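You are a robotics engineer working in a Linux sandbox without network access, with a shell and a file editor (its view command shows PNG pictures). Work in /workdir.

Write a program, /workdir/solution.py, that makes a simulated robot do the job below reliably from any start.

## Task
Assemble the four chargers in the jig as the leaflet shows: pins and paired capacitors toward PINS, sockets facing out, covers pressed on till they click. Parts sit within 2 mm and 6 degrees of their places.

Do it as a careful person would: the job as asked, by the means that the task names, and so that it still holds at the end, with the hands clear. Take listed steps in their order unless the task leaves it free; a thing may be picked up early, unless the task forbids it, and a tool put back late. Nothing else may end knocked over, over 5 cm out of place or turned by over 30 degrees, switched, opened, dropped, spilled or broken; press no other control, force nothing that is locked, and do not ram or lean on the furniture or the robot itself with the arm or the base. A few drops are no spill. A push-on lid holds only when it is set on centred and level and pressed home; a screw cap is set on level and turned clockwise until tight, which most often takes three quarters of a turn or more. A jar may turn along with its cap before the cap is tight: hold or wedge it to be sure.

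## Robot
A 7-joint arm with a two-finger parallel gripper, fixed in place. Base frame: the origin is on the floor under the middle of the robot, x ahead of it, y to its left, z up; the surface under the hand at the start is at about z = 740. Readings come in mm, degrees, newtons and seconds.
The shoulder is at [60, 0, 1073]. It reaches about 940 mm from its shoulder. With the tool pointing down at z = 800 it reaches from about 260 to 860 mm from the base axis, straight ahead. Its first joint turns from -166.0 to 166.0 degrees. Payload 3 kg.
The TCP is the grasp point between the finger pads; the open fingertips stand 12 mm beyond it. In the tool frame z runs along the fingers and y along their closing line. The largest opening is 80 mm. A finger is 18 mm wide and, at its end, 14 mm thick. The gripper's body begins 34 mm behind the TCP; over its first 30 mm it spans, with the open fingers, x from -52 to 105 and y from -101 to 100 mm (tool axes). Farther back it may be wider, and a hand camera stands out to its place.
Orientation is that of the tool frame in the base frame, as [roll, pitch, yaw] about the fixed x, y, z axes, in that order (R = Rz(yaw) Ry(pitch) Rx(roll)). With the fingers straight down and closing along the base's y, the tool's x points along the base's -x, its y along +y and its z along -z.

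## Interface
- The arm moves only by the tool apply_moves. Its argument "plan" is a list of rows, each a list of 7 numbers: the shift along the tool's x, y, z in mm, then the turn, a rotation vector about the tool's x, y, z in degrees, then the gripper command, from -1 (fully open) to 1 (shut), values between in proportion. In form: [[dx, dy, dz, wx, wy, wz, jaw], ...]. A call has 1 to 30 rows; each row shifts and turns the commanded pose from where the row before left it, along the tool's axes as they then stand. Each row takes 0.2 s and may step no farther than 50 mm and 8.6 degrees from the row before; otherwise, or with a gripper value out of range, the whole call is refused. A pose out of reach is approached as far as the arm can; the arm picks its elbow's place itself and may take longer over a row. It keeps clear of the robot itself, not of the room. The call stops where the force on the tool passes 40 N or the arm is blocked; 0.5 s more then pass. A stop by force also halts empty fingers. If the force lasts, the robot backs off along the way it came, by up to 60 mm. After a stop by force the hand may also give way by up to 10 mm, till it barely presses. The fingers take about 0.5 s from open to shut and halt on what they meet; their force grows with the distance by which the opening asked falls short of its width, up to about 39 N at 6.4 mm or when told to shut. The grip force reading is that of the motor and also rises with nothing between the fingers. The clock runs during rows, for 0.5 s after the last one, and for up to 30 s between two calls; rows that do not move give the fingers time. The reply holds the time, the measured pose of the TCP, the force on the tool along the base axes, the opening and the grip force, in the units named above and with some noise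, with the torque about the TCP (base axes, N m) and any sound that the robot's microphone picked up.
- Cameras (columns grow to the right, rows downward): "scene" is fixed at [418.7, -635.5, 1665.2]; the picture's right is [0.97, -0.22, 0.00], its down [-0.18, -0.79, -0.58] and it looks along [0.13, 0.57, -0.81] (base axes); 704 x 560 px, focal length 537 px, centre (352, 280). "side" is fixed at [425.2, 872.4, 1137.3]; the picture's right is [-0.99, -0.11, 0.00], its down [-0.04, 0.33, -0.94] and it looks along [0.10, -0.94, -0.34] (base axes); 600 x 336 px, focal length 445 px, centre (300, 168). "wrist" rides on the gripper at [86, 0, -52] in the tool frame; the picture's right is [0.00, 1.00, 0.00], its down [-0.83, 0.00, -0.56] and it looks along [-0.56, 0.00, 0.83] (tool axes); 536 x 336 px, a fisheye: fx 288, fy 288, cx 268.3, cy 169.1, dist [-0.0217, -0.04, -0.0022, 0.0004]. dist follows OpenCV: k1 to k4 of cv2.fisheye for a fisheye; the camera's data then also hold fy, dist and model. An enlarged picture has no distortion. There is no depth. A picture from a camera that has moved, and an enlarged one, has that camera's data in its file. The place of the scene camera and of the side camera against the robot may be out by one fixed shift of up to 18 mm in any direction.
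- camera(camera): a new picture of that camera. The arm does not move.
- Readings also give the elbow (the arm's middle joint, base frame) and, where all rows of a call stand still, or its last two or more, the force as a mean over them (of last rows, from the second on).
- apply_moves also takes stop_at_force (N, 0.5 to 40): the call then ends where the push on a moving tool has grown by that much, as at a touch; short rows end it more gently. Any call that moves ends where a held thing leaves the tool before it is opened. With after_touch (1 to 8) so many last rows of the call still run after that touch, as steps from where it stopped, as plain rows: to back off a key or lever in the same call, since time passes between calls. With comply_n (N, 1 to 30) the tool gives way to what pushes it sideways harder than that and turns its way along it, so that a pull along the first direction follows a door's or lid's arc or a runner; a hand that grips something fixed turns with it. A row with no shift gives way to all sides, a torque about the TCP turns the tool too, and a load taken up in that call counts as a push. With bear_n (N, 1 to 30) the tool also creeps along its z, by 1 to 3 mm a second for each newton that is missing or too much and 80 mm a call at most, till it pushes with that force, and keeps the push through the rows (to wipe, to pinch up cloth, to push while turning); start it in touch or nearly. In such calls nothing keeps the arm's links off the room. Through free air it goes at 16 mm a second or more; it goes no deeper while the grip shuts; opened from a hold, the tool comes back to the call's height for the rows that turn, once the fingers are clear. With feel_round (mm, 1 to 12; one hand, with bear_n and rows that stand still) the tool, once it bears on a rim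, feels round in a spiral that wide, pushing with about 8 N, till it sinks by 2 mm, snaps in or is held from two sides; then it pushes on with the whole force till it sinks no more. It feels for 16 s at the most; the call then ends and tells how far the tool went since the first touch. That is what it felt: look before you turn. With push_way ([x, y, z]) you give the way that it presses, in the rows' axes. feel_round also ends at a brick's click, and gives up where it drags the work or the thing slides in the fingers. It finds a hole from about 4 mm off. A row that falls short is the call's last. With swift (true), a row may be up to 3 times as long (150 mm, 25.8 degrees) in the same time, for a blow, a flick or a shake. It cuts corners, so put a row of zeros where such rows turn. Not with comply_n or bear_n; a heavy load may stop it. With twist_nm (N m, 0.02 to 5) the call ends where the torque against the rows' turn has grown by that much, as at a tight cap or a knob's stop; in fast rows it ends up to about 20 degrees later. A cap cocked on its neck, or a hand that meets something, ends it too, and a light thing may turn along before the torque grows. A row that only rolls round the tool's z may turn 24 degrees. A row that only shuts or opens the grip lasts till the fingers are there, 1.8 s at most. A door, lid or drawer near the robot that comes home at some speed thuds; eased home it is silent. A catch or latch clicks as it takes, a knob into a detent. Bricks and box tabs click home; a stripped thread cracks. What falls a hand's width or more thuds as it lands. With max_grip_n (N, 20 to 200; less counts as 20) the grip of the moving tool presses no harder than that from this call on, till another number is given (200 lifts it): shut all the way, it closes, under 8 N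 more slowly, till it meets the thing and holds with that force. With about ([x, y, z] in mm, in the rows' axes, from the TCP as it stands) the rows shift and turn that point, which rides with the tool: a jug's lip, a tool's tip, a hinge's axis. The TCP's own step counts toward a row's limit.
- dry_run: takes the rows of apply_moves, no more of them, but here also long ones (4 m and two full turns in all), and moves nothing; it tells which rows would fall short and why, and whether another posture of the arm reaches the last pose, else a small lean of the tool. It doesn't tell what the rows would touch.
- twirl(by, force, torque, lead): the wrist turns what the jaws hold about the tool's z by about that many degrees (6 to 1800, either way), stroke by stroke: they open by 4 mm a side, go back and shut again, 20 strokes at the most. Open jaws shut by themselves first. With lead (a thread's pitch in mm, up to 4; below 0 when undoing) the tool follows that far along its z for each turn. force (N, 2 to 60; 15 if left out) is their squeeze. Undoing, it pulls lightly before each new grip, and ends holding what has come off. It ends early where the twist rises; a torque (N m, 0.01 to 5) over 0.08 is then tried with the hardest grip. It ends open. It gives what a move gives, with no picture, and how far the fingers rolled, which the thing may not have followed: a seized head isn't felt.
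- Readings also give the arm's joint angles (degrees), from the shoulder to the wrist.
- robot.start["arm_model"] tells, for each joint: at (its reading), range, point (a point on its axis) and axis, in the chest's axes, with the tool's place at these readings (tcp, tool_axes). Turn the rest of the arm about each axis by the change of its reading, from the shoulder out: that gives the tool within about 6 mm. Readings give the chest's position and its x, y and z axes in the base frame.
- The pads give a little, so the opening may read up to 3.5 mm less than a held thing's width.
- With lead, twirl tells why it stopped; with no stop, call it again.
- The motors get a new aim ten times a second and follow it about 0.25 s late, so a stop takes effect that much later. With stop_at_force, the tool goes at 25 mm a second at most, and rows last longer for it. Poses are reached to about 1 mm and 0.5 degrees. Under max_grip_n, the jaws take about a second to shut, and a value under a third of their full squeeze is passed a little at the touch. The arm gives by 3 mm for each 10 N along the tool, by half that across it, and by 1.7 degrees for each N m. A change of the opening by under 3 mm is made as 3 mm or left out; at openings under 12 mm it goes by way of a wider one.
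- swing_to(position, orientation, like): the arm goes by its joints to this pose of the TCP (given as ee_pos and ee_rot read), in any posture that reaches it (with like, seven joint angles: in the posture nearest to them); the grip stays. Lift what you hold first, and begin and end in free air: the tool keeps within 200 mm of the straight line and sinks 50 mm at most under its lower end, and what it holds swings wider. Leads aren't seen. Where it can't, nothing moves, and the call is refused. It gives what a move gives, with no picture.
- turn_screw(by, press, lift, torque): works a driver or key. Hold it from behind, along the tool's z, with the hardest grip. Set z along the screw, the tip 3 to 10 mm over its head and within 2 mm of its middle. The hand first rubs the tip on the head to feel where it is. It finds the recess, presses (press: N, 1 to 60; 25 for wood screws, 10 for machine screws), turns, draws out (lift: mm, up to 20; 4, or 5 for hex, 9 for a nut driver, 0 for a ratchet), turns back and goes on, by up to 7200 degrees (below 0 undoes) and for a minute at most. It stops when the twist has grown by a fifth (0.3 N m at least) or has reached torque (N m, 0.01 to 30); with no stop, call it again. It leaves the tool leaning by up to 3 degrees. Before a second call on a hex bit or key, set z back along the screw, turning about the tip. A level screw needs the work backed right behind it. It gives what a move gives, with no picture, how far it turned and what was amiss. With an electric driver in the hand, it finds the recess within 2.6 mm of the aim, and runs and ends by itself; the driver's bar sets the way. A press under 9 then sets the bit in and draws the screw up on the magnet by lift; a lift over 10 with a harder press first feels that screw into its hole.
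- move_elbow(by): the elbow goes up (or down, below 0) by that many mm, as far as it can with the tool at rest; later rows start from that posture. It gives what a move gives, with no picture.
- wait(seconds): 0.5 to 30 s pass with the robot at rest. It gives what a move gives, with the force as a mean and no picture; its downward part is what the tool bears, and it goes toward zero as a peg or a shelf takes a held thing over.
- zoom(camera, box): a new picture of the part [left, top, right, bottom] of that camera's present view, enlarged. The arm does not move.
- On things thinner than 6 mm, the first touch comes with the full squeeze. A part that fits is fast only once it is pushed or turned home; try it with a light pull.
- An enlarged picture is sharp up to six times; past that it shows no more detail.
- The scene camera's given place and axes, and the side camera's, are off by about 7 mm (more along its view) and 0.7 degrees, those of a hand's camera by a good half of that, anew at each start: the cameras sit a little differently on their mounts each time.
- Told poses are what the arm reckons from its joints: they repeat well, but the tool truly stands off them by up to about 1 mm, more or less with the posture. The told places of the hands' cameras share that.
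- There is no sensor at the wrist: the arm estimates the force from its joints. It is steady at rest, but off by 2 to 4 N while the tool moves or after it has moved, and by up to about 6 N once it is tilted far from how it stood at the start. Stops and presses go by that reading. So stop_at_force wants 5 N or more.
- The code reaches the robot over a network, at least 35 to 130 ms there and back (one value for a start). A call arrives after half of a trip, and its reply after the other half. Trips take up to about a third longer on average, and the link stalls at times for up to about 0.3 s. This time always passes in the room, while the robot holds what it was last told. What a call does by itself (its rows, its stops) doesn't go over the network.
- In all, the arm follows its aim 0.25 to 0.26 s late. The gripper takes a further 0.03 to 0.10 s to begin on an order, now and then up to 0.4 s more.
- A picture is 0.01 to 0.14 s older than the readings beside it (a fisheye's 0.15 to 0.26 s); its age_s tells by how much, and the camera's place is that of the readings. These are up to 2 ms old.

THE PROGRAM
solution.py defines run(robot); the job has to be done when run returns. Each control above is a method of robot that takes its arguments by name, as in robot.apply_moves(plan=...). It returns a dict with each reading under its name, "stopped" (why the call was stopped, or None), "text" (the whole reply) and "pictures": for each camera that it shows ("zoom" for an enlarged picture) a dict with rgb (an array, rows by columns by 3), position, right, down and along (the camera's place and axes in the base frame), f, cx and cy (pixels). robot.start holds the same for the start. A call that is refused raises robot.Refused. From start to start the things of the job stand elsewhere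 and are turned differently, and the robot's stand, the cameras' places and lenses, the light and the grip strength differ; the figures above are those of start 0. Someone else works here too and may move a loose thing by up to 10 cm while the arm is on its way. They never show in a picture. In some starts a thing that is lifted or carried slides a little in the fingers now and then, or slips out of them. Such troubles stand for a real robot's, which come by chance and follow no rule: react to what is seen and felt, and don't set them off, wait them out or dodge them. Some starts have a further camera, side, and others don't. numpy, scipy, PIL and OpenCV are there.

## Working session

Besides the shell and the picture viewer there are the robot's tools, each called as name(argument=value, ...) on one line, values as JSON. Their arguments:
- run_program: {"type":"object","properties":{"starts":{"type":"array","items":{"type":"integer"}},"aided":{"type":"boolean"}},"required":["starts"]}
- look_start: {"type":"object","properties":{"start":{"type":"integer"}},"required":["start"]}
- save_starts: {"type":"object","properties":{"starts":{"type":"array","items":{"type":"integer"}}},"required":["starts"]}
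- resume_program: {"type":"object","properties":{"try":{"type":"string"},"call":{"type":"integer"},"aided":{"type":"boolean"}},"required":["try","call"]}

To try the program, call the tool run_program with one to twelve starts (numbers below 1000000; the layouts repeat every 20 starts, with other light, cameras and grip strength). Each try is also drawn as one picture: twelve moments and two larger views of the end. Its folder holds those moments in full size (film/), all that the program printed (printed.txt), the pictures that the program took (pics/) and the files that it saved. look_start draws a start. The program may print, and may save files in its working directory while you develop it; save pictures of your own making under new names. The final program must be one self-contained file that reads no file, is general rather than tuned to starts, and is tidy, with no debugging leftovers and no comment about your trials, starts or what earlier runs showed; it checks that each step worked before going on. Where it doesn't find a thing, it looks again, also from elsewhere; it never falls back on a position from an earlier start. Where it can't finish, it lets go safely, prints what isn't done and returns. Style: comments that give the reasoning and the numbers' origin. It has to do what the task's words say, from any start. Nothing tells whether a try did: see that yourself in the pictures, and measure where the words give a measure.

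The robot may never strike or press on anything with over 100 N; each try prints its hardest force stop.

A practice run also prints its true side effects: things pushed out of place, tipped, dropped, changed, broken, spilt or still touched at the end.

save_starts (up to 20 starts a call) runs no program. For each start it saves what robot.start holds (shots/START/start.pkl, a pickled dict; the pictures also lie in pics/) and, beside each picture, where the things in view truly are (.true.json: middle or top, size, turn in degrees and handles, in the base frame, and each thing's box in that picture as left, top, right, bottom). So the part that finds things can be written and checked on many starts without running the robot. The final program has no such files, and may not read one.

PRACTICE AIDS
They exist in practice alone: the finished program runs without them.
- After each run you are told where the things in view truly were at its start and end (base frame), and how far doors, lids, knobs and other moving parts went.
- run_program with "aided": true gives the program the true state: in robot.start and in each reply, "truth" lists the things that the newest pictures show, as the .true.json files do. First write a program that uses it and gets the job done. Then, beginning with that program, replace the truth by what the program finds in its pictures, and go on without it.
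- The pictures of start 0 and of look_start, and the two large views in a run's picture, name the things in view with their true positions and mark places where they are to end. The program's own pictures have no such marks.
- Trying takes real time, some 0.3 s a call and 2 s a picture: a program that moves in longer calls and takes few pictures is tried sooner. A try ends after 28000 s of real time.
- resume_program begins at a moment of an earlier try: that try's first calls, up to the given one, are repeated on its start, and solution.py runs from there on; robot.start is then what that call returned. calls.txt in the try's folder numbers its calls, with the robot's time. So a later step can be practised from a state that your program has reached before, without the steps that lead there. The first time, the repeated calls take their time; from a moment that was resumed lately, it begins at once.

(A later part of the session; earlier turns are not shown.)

run_program(starts=[64,65,68,69,70,72])

```text
start 64: the program ran to its end; ended at 298 s after 133 calls; force stops 1, the hardest at 40 N; side effects: none; picture: runs/021_start64/film.png
truly, at the start (base frame, mm): white lower shell middle [402.0, 39.0, 747.0], turned 172.0 degrees; charger board middle [550.0, 172.0, 749.0], turned -93.0 degrees; flat pin block middle [801.0, -293.0, 749.0], turned 90.0 degrees; white socket block middle [416.0, -117.0, 749.0], turned 42.0 degrees; white lower shell middle [559.0, 336.0, 747.0], turned -59.0 degrees; charger board middle [637.0, -552.0, 749.0], turned 78.0 degrees; flat pin block middle [748.0, -304.0, 749.0], turned 95.0 degrees; white socket block middle [740.0, -150.0, 749.0], turned 67.0 degrees; black lower shell middle [603.0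, 46.0, 747.0], turned -99.0 degrees; charger board middle [719.0, 191.0, 749.0], turned -87.0 degrees; round pin block middle [769.0, 73.0, 749.0], turned -92.0 degrees; black socket block middle [850.0, 135.0, 749.0], turned -69.0 degrees; black lower shell middle [799.0, -48.0, 747.0], turned 29.0 degrees; charger board middle [745.0, -543.0, 749.0], turned 0.0 degrees; round pin block middle [747.0, -224.0, 749.0], turned 68.0 degrees; black socket block middle [703.0, -67.0, 749.0], turned -51.0 degrees
truly, at the end (base frame, mm): white lower shell middle [402.0, 39.0, 747.0], turned 172.0 degrees; charger board middle [550.0, 172.0, 749.0], turned -93.0 degrees; flat pin block middle [801.0, -293.0, 749.0], turned 90.0 degrees; white socket block middle [416.0, -117.0, 749.0], turned 42.0 degrees; white lower shell middle [559.0, 336.0, 747.0], turned -59.0 degrees; charger board middle [637.0, -552.0, 749.0], turned 78.0 degrees; flat pin block middle [748.0, -304.0, 749.0], turned 95.0 degrees; white socket block middle [740.0, -150.0, 749.0], turned 67.0 degrees; black lower shell middle [603.0, 46.0, 747.0], turned -99.0 degrees; charger board middle [719.0, 191.0, 749.0], turned -87.0 degrees; round pin block middle [769.0, 73.0, 749.0], turned -92.0 degrees; black socket block middle [687.0, 107.0, 749.0], turned -89.0 degrees; black lower shell middle [799.0, -48.0, 747.0], turned 29.0 degrees; charger board middle [446.0, -517.0, 749.0], turned -90.0 degrees; round pin block middle [747.0, -224.0, 749.0], turned 68.0 degrees; black socket block middle [703.0, -67.0, 749.0], turned -51.0 degrees
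the board is not where it was
OK board
the black socket block is not where it was
OK black socket block

start 65: the program ran to its end; ended at 207 s after 106 calls; force stops 0; side effects: none; picture: runs/021_start65/film.png
truly, at the start (base frame, mm): white lower shell middle [450.0, 338.0, 747.0], turned -107.0 degrees; charger board middle [593.0, 231.0, 749.0], turned -60.0 degrees; flat pin block middle [491.0, 69.0, 749.0], turned -137.0 degrees; white socket block middle [784.0, -255.0, 749.0], turned -139.0 degrees; white lower shell middle [698.0, 394.0, 747.0], turned 88.0 degrees; charger board middle [453.0, -376.0, 749.0], turned -54.0 degrees; flat pin block middle [757.0, 25.0, 749.0], turned 130.0 degrees; white socket block middle [700.0, -48.0, 749.0], turned 108.0 degrees; black lower shell middle [774.0, 108.0, 747.0], turned -108.0 degrees; charger board middle [484.0, 251.0, 749.0], turned 92.0 degrees; round pin block middle [866.0, 265.0, 749.0], turned -172.0 degrees; black socket block middle [496.0, -138.0, 749.0], turned 138.0 degrees; black lower shell middle [721.0, 267.0, 747.0], turned -71.0 degrees; charger board middle [658.0, -393.0, 749.0], turned -93.0 degrees; round pin block middle [809.0, -57.0, 749.0], turned -3.0 degrees; black socket block middle [696.0, -241.0, 749.0], turned 74.0 degrees
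truly, at the end (base frame, mm): white lower shell middle [450.0, 338.0, 747.0], turned -107.0 degrees; charger board middle [593.0, 231.0, 749.0], turned -60.0 degrees; flat pin block middle [491.0, 69.0, 749.0], turned -137.0 degrees; white socket block middle [784.0, -255.0, 749.0], turned -139.0 degrees; white lower shell middle [698.0, 394.0, 747.0], turned 88.0 degrees; charger board middle [453.0, -376.0, 749.0], turned -54.0 degrees; flat pin block middle [757.0, 25.0, 749.0], turned 130.0 degrees; white socket block middle [700.0, -48.0, 749.0], turned 108.0 degrees; black lower shell middle [774.0, 108.0, 747.0], turned -108.0 degrees; charger board middle [484.0, 251.0, 749.0], turned 92.0 degrees; round pin block middle [590.0, 335.0, 749.0], turned 150.0 degrees; black socket block middle [496.0, -138.0, 749.0], turned 138.0 degrees; black lower shell middle [721.0, 267.0, 747.0], turned -71.0 degrees; charger board middle [658.0, -393.0, 749.0], turned -93.0 degrees; round pin block middle [462.0, -495.0, 749.0], turned 10.0 degrees; black socket block middle [696.0, -241.0, 749.0], turned 74.0 degrees
OK round pin block
OK round pin block

start 68: the program ran to its end; ended at 256 s after 119 calls; force stops 0; side effects: none; picture: runs/021_start68/film.png
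truly, at the start (base frame, mm): white lower shell middle [481.0, 34.0, 747.0], turned 155.0 degrees; charger board middle [586.0, 328.0, 749.0], turned -50.0 degrees; flat pin block middle [818.0, -146.0, 749.0], turned -82.0 degrees; white socket block middle [717.0, -99.0, 749.0], turned 69.0 degrees; white lower shell middle [614.0, 147.0, 747.0], turned 30.0 degrees; charger board middle [454.0, -480.0, 749.0], turned -93.0 degrees; flat pin block middle [800.0, -25.0, 749.0], turned -30.0 degrees; white socket block middle [797.0, -225.0, 749.0], turned 59.0 degrees; black lower shell middle [726.0, 76.0, 747.0], turned -4.0 degrees; charger board middle [727.0, 208.0, 749.0], turned -13.0 degrees; round pin block middle [870.0, 168.0, 749.0], turned 56.0 degrees; black socket block middle [822.0, 70.0, 749.0], turned -105.0 degrees; black lower shell middle [722.0, 365.0, 747.0], turned -95.0 degrees; charger board middle [673.0, -505.0, 749.0], turned 101.0 degrees; round pin block middle [739.0, -168.0, 749.0], turned 88.0 degrees; black socket block middle [824.0, -327.0, 749.0], turned 22.0 degrees
truly, at the end (base frame, mm): white lower shell middle [481.0, 34.0, 747.0], turned 155.0 degrees; charger board middle [586.0, 328.0, 749.0], turned -50.0 degrees; flat pin block middle [818.0, -146.0, 749.0], turned -82.0 degrees; white socket block middle [717.0, -99.0, 749.0], turned 69.0 degrees; white lower shell middle [614.0, 147.0, 747.0], turned 30.0 degrees; charger board middle [454.0, -480.0, 749.0], turned -93.0 degrees; flat pin block middle [800.0, -25.0, 749.0], turned -30.0 degrees; white socket block middle [797.0, -225.0, 749.0], turned 59.0 degrees; black lower shell middle [726.0, 76.0, 747.0], turned -4.0 degrees; charger board middle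 [727.0, 208.0, 749.0], turned -13.0 degrees; round pin block middle [654.0, 268.0, 749.0], turned 50.0 degrees; black socket block middle [822.0, 70.0, 749.0], turned -105.0 degrees; black lower shell middle [722.0, 365.0, 747.0], turned -95.0 degrees; charger board middle [673.0, -505.0, 749.0], turned 101.0 degrees; round pin block middle [739.0, -168.0, 749.0], turned 88.0 degrees; black socket block middle [606.0, -341.0, 749.0], turned -50.0 degrees
the arm was stopped: out of reach
OK round pin block
OK black socket block

start 69: the program ran to its end; ended at 402 s after 164 calls; force stops 1, the hardest at 40 N; side effects: none; picture: runs/021_start69/film.png
truly, at the start (base frame, mm): white lower shell middle [498.0, 140.0, 747.0], turned -91.0 degrees; charger board middle [463.0, 324.0, 749.0], turned 142.0 degrees; flat pin block middle [483.0, 6.0, 749.0], turned -17.0 degrees; white socket block middle [503.0, -243.0, 749.0], turned -77.0 degrees; white lower shell middle [549.0, 235.0, 747.0], turned -95.0 degrees; charger board middle [440.0, -423.0, 749.0], turned 67.0 degrees; flat pin block middle [620.0, -282.0, 749.0], turned 99.0 degrees; white socket block middle [736.0, -167.0, 749.0], turned 172.0 degrees; black lower shell middle [619.0, 148.0, 747.0], turned -90.0 degrees; charger board middle [642.0, 365.0, 749.0], turned 146.0 degrees; round pin block middle [475.0, -85.0, 749.0], turned -53.0 degrees; black socket block middle [886.0, 172.0, 749.0], turned -10.0 degrees; black lower shell middle [765.0, 169.0, 747.0], turned 101.0 degrees; charger board middle [724.0, -445.0, 749.0], turned 133.0 degrees; round pin block middle [786.0, -31.0, 749.0], turned -41.0 degrees; black socket block middle [822.0, 58.0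, 749.0], turned 57.0 degrees
truly, at the end (base frame, mm): white lower shell middle [498.0, 140.0, 747.0], turned -91.0 degrees; charger board middle [463.0, 324.0, 749.0], turned 142.0 degrees; flat pin block middle [483.0, 6.0, 749.0], turned -17.0 degrees; white socket block middle [503.0, -243.0, 749.0], turned -77.0 degrees; white lower shell middle [549.0, 235.0, 747.0], turned -95.0 degrees; charger board middle [440.0, -423.0, 749.0], turned 67.0 degrees; flat pin block middle [620.0, -282.0, 749.0], turned 99.0 degrees; white socket block middle [736.0, -167.0, 749.0], turned 172.0 degrees; black lower shell middle [619.0, 148.0, 747.0], turned -90.0 degrees; charger board middle [642.0, 365.0, 749.0], turned 146.0 degrees; round pin block middle [475.0, -85.0, 749.0], turned -53.0 degrees; black socket block middle [966.0, 198.0, 749.0], turned -1.0 degrees; black lower shell middle [765.0, 169.0, 747.0], turned 101.0 degrees; charger board middle [543.0, -337.0, 749.0], turned 130.0 degrees; round pin block middle [786.0, -31.0, 749.0], turned -41.0 degrees; black socket block middle [670.0, 237.0, 749.0], turned 50.0 degrees
OK board
the fingers missed the black socket block
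the black socket block cannot be reached
OK black socket block

start 70: the program ran to its end; ended at 150 s after 82 calls; force stops 0; side effects: none; picture: runs/021_start70/film.png
truly, at the start (base frame, mm): white lower shell middle [391.0, 137.0, 747.0], turned 136.0 degrees; charger board middle [709.0, 347.0, 749.0], turned -94.0 degrees; flat pin block middle [781.0, 7.0, 749.0], turned -68.0 degrees; white socket block middle [818.0, -128.0, 749.0], turned 58.0 degrees; white lower shell middle [586.0, 289.0, 747.0], turned 30.0 degrees; charger board middle [444.0, -315.0, 749.0], turned 146.0 degrees; flat pin block middle [491.0, -14.0, 749.0], turned -164.0 degrees; white socket block middle [696.0, 58.0, 749.0], turned -107.0 degrees; black lower shell middle [752.0, 179.0, 747.0], turned 90.0 degrees; charger board middle [668.0, 421.0, 749.0], turned 73.0 degrees; round pin block middle [764.0, 90.0, 749.0], turned 162.0 degrees; black socket block middle [886.0, 248.0, 749.0], turned 83.0 degrees; black lower shell middle [769.0, 261.0, 747.0], turned -79.0 degrees; charger board middle [749.0, -398.0, 749.0], turned -116.0 degrees; round pin block middle [457.0, -88.0, 749.0], turned 13.0 degrees; black socket block middle [721.0, -2.0, 749.0], turned 176.0 degrees
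truly, at the end (base frame, mm): white lower shell middle [391.0, 137.0, 747.0], turned 136.0 degrees; charger board middle [709.0, 347.0, 749.0], turned -94.0 degrees; flat pin block middle [781.0, 7.0, 749.0], turned -68.0 degrees; white socket block middle [818.0, -128.0, 749.0], turned 58.0 degrees; white lower shell middle [586.0, 289.0, 747.0], turned 30.0 degrees; charger board middle [444.0, -315.0, 749.0], turned 146.0 degrees; flat pin block middle [491.0, -14.0, 749.0], turned -164.0 degrees; white socket block middle [696.0, 58.0, 749.0], turned -107.0 degrees; black lower shell middle [752.0, 179.0, 747.0], turned 90.0 degrees; charger board middle [668.0, 421.0, 749.0], turned 73.0 degrees; round pin block middle [764.0, 90.0, 749.0], turned 162.0 degrees; black socket block middle [560.0, 401.0, 749.0], turned 70.0 degrees; black lower shell middle [769.0, 261.0, 747.0], turned -79.0 degrees; charger board middle [749.0, -398.0, 749.0], turned -116.0 degrees; round pin block middle [457.0, -88.0, 749.0], turned 13.0 degrees; black socket block middle [721.0, -2.0, 749.0], turned 176.0 degrees
OK black socket block

start 72: the program ran to its end; ended at 156 s after 83 calls; force stops 0; side effects: none; picture: runs/021_start72/film.png
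truly, at the start (base frame, mm): white lower shell middle [542.0, 186.0, 747.0], turned -70.0 degrees; charger board middle [419.0, 331.0, 749.0], turned 35.0 degrees; flat pin block middle [848.0, -345.0, 749.0], turned 105.0 degrees; white socket block middle [492.0, -182.0, 749.0], turned -92.0 degrees; white lower shell middle [424.0, -59.0, 747.0], turned -29.0 degrees; charger board middle [582.0, -448.0, 749.0], turned -88.0 degrees; flat pin block middle [753.0, -37.0, 749.0], turned -84.0 degrees; white socket block middle [732.0, -115.0, 749.0], turned 153.0 degrees; black lower shell middle [754.0, 158.0, 747.0], turned -81.0 degrees; charger board middle [671.0, 243.0, 749.0], turned -1.0 degrees; round pin block middle [814.0, -51.0, 749.0], turned -151.0 degrees; black socket block middle [776.0, -225.0, 749.0], turned 50.0 degrees; black lower shell middle [671.0, 365.0, 747.0], turned 124.0 degrees; charger board middle [733.0, -385.0, 749.0], turned -86.0 degrees; round pin block middle [800.0, -149.0, 749.0], turned 177.0 degrees; black socket block middle [765.0, 91.0, 749.0], turned -18.0 degrees
truly, at the end (base frame, mm): white lower shell middle [542.0, 186.0, 747.0], turned -70.0 degrees; charger board middle [419.0, 331.0, 749.0], turned 35.0 degrees; flat pin block middle [575.0, -369.0, 749.0], turned 90.0 degrees; white socket block middle [492.0, -182.0, 749.0], turned -92.0 degrees; white lower shell middle [424.0, -59.0, 747.0], turned -29.0 degrees; charger board middle [582.0, -448.0, 749.0], turned -88.0 degrees; flat pin block middle [753.0, -37.0, 749.0], turned -84.0 degrees; white socket block middle [732.0, -115.0, 749.0], turned 153.0 degrees; black lower shell middle [754.0, 158.0, 747.0], turned -81.0 degrees; charger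 board middle [671.0, 243.0, 749.0], turned -1.0 degrees; round pin block middle [814.0, -51.0, 749.0], turned -151.0 degrees; black socket block middle [776.0, -225.0, 749.0], turned 50.0 degrees; black lower shell middle [671.0, 365.0, 747.0], turned 124.0 degrees; charger board middle [733.0, -385.0, 749.0], turned -86.0 degrees; round pin block middle [800.0, -149.0, 749.0], turned 177.0 degrees; black socket block middle [765.0, 91.0, 749.0], turned -18.0 degrees
OK flat pin block
```

```bash
cd /workdir/dev; ls -la; wc -l p[1-9]_*.py; cat rep.sh; ./rep.sh 021 | cut -c1-220 | head -150
```

```text
total 292
drwxr-xr-x 5 agent agent  4096 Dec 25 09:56 .
drwxr-xr-x 7 agent agent  4096 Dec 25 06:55 ..
drwxr-xr-x 2 agent agent  4096 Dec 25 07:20 __pycache__
-rwxr-xr-x 1 agent agent   114 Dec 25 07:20 build.sh
drwxr-xr-x 2 agent agent  4096 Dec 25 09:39 cache
-rw-r--r-- 1 agent agent  3139 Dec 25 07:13 dims.py
-rw-r--r-- 1 agent agent   253 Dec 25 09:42 ed.py
-rw-r--r-- 1 agent agent  2467 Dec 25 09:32 env.py
-rw-r--r-- 1 agent agent  3725 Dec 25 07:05 lib.py
-rw-r--r-- 1 agent agent   184 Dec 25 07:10 m0.npy
-rw-r--r-- 1 agent agent  1558 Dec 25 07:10 meas.py
-rw-r--r-- 1 agent agent   693 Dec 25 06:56 mont.py
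-rw-r--r-- 1 agent agent   256 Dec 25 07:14 mount0.npy
drwxr-xr-x 2 agent agent  4096 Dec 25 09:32 old
-rw-r--r-- 1 agent agent  7829 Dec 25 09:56 p1_geom.py
-rw-r--r-- 1 agent agent  9372 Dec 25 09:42 p2_models.py
-rw-r--r-- 1 agent agent  8960 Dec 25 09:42 p3_fit.py
-rw-r--r-- 1 agent agent  8750 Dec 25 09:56 p4_arm.py
-rw-r--r-- 1 agent agent  2486 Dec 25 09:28 p5_calib.py
-rw-r--r-- 1 agent agent 13634 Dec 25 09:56 p6_survey.py
-rw-r--r-- 1 agent agent 14170 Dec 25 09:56 p7_plan.py
-rw-r--r-- 1 agent agent  8479 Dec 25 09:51 p8_hunt.py
-rw-r--r-- 1 agent agent 20765 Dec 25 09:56 p9_job.py
-rwxr-xr-x 1 agent agent   393 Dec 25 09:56 rep.sh
-rw-r--r-- 1 agent agent  1218 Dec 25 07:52 t1.py
-rw-r--r-- 1 agent agent   372 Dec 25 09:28 t10.py
-rw-r--r-- 1 agent agent   825 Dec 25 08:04 t2.py
-rw-r--r-- 1 agent agent  1241 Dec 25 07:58 t3.py
-rw-r--r-- 1 agent agent  1501 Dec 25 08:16 t4.py
-rw-r--r-- 1 agent agent   717 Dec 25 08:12 t5.py
-rw-r--r-- 1 agent agent   813 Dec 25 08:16 t6.py
-rw-r--r-- 1 agent agent   358 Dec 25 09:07 t7.py
-rw-r--r-- 1 agent agent  1204 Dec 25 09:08 t8.py
-rw-r--r-- 1 agent agent  1123 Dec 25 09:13 t9.py
-rw-r--r-- 1 agent agent   993 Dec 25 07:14 t_jig.py
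-rw-r--r-- 1 agent agent  2687 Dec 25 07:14 t_parts.py
-rw-r--r-- 1 agent agent  3068 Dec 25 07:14 t_parts2.py
-rw-r--r-- 1 agent agent  1486 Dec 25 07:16 t_stats.py
-rw-r--r-- 1 agent agent   851 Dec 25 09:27 tc.py
-rw-r--r-- 1 agent agent  1362 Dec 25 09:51 th.py
-rw-r--r-- 1 agent agent  1475 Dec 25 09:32 tp.py
-rw-r--r-- 1 agent agent   255 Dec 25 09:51 tpr.py
-rw-r--r-- 1 agent agent  1302 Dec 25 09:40 tv.py
-rw-r--r-- 1 agent agent  5107 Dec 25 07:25 x1.py
-rw-r--r-- 1 agent agent  1687 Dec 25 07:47 x2.py
-rw-r--r-- 1 agent agent   796 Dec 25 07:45 x3.py
-rw-r--r-- 1 agent agent  1556 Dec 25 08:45 x4.py
-rw-r--r-- 1 agent agent   648 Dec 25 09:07 x5.py
-rw-r--r-- 1 agent agent   855 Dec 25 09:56 xh.py
-rw-r--r-- 1 agent agent    97 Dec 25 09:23 xs.py
-rw-r--r-- 1 agent agent  5143 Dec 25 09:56 zdbg.py
  215 p1_geom.py
  179 p2_models.py
  173 p3_fit.py
  176 p4_arm.py
   44 p5_calib.py
  233 p6_survey.py
  256 p7_plan.py
  149 p8_hunt.py
  408 p9_job.py
 1833 total
#!/bin/bash
# short report of runs: rep.sh 018
for d in /workdir/runs/$1*; do echo "## $(basename $d)"; grep -h 'SAY\|JAMMED\|  ! \|survey\|PINCH\|HUNT\|DROP' $d/log.txt | grep -v 'None snap\|assembled\|survey 20 of 20' | cut -c1-${2:-150}; awk '/ fit /{ if ($6+0<0.48 && $5!~/jig/ && $5!="line_up") print }' $d/log.txt | cut -c1-100; echo "   done: $(grep -c assembled $d/printed.txt)"; done
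## 021_start64
[21 41]   ! stopped in row 7: the force on the tool passed its   0.0 [ 600. -169.  762.]
[64 120]  PINCH [ 745. -542.  750.] price 30 at [33.  4. 24.] line 45 pitch 24 roll 0 w 9
[72 141]   ! stopped in row 8: the force on the tool changed by   8.9 [ 493. -505.  764.]
[76 151] SAY the board is not where it was
[85 173] HUNT 1 board 4 views ('off', array([-0.,  5., -0.]), 'up', array([-0., -0.,  1.])) 0.81 10s
[94 196]   ! stopped in row 8: the force on the tool changed by   17.0 [ 439. -520.  764.]
[96 202] SAY OK board
[98 217]  PINCH [850. 135. 750.] price 37 at [ 3. 20. 20.] line 75 pitch -12 roll -6 w 15
[106 235]   ! stopped in row 7: the force on the tool changed by   11.8 [694.  87. 768.]
[110 245] SAY the black socket block is not where it was
[121 269] HUNT 2 black socket block 5 views ('off', array([ 5.,  3., -0.]), 'up', array([0., 0., 1.])) 0.76 9s
[132 296] SAY OK black socket block
[76 151]    fit 3 inspect 0.29 | -0.0 2.1 -0.2 0.0 0.0 -6.0
[110 245]    fit 5 inspect 0.25 | -3.7 -1.0 0.1 -0.0 0.0 -4.4
   done: 0
## 021_start65
[59 105]  PINCH [865. 266. 749.] price 33 at [ 19. -17.  18.] line -75 pitch 30 roll 0 w 50
[79 145]   ! stopped in row 8: the force on the tool changed by   33.0 [598. 352. 764.]
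[81 150] SAY OK round pin block
[83 159]  PINCH [809. -57. 749.] price 15 at [ 9. -1. 22.] line 90 pitch -12 roll 0 w 31
[91 180]   ! stopped in row 8: the force on the tool changed by   29.8 [ 467. -488.  762.]
[103 200]   ! stopped in row 8: the force on the tool changed by   33.0 [ 466. -514.  764.]
[105 205] SAY OK round pin block
   done: 0
## 021_start68
[63 118]  PINCH [870. 167. 750.] price 38 at [21.  8. 16.] line 60 pitch 48 roll 0 w 57
[71 141]   ! None  OOR 55.3 [648. 264. 781.]
[73 144]   ! None  OOR 67.3 [638. 261. 794.]
[73 145] SAY the arm was stopped: out of reach
[83 172] HUNT 1 round pin block 4 views ('off', array([ 1., -1., -1.]), 'up', array([-0.01,  0.02,  1.  ])) 0.72 18s
[94 207] SAY OK round pin block
[96 215]  PINCH [ 824. -327.  750.] price 19 at [-4. -2. 15.] line 30 pitch 18 roll 0 w 36
[104 230]   ! stopped in row 8: the force on the tool changed by   34.9 [ 608. -337.  755.]
[116 248]   ! stopped in row 8: the force on the tool changed by   32.9 [ 605. -341.  764.]
[118 254] SAY OK black socket block
   done: 0
## 021_start69
[17 35]   ! stopped in row 6: the force on the tool passed its   0.0 [599. -70. 762.]
[69 118]   ! stopped in row 8: the force on the tool changed by   17.3 [ 547. -330.  766.]
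[71 124] SAY OK board
[73 146]  PINCH [886. 171. 750.] price 52 at [  3. -12.  23.] line 90 pitch -12 roll 18 w 15
[77 166] SAY the fingers missed the black socket block
[87 186] HUNT 1 black socket block 4 views ('off', array([80., 26., -1.]), 'up', array([-0.02,  0.02,  1.  ])) 0.75 17s
[87 186] SAY the black socket block cannot be reached
[129 253] survey 19 of 20 ['black socket block']
[140 296] HUNT 2 black socket block 5 views None 0.29 27s
[151 351] HUNT 3 black socket block 5 views None 0.28 27s
[161 395]   ! stopped in row 8: the force on the tool changed by   33.1 [672. 236. 765.]
[163 400] SAY OK black socket block
   done: 0
## 021_start70
[59 104]  PINCH [885. 248. 749.] price 63 at [ -5. -11.  25.] line -90 pitch 0 roll -26 w 14
[79 143]   ! stopped in row 8: the force on the tool changed by   33.0 [559. 401. 764.]
[81 148] SAY OK black socket block
   done: 0
## 021_start72
[59 106]  PINCH [ 848. -344.  750.] price 38 at [ 1. -1. 20.] line -37 pitch 36 roll 0 w 35
[67 126]   ! stopped in row 8: the force on the tool changed by   33.2 [ 565. -368.  760.]
[80 149]   ! stopped in row 8: the force on the tool changed by   32.8 [ 583. -369.  765.]
[82 154] SAY OK flat pin block
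   done: 0
```

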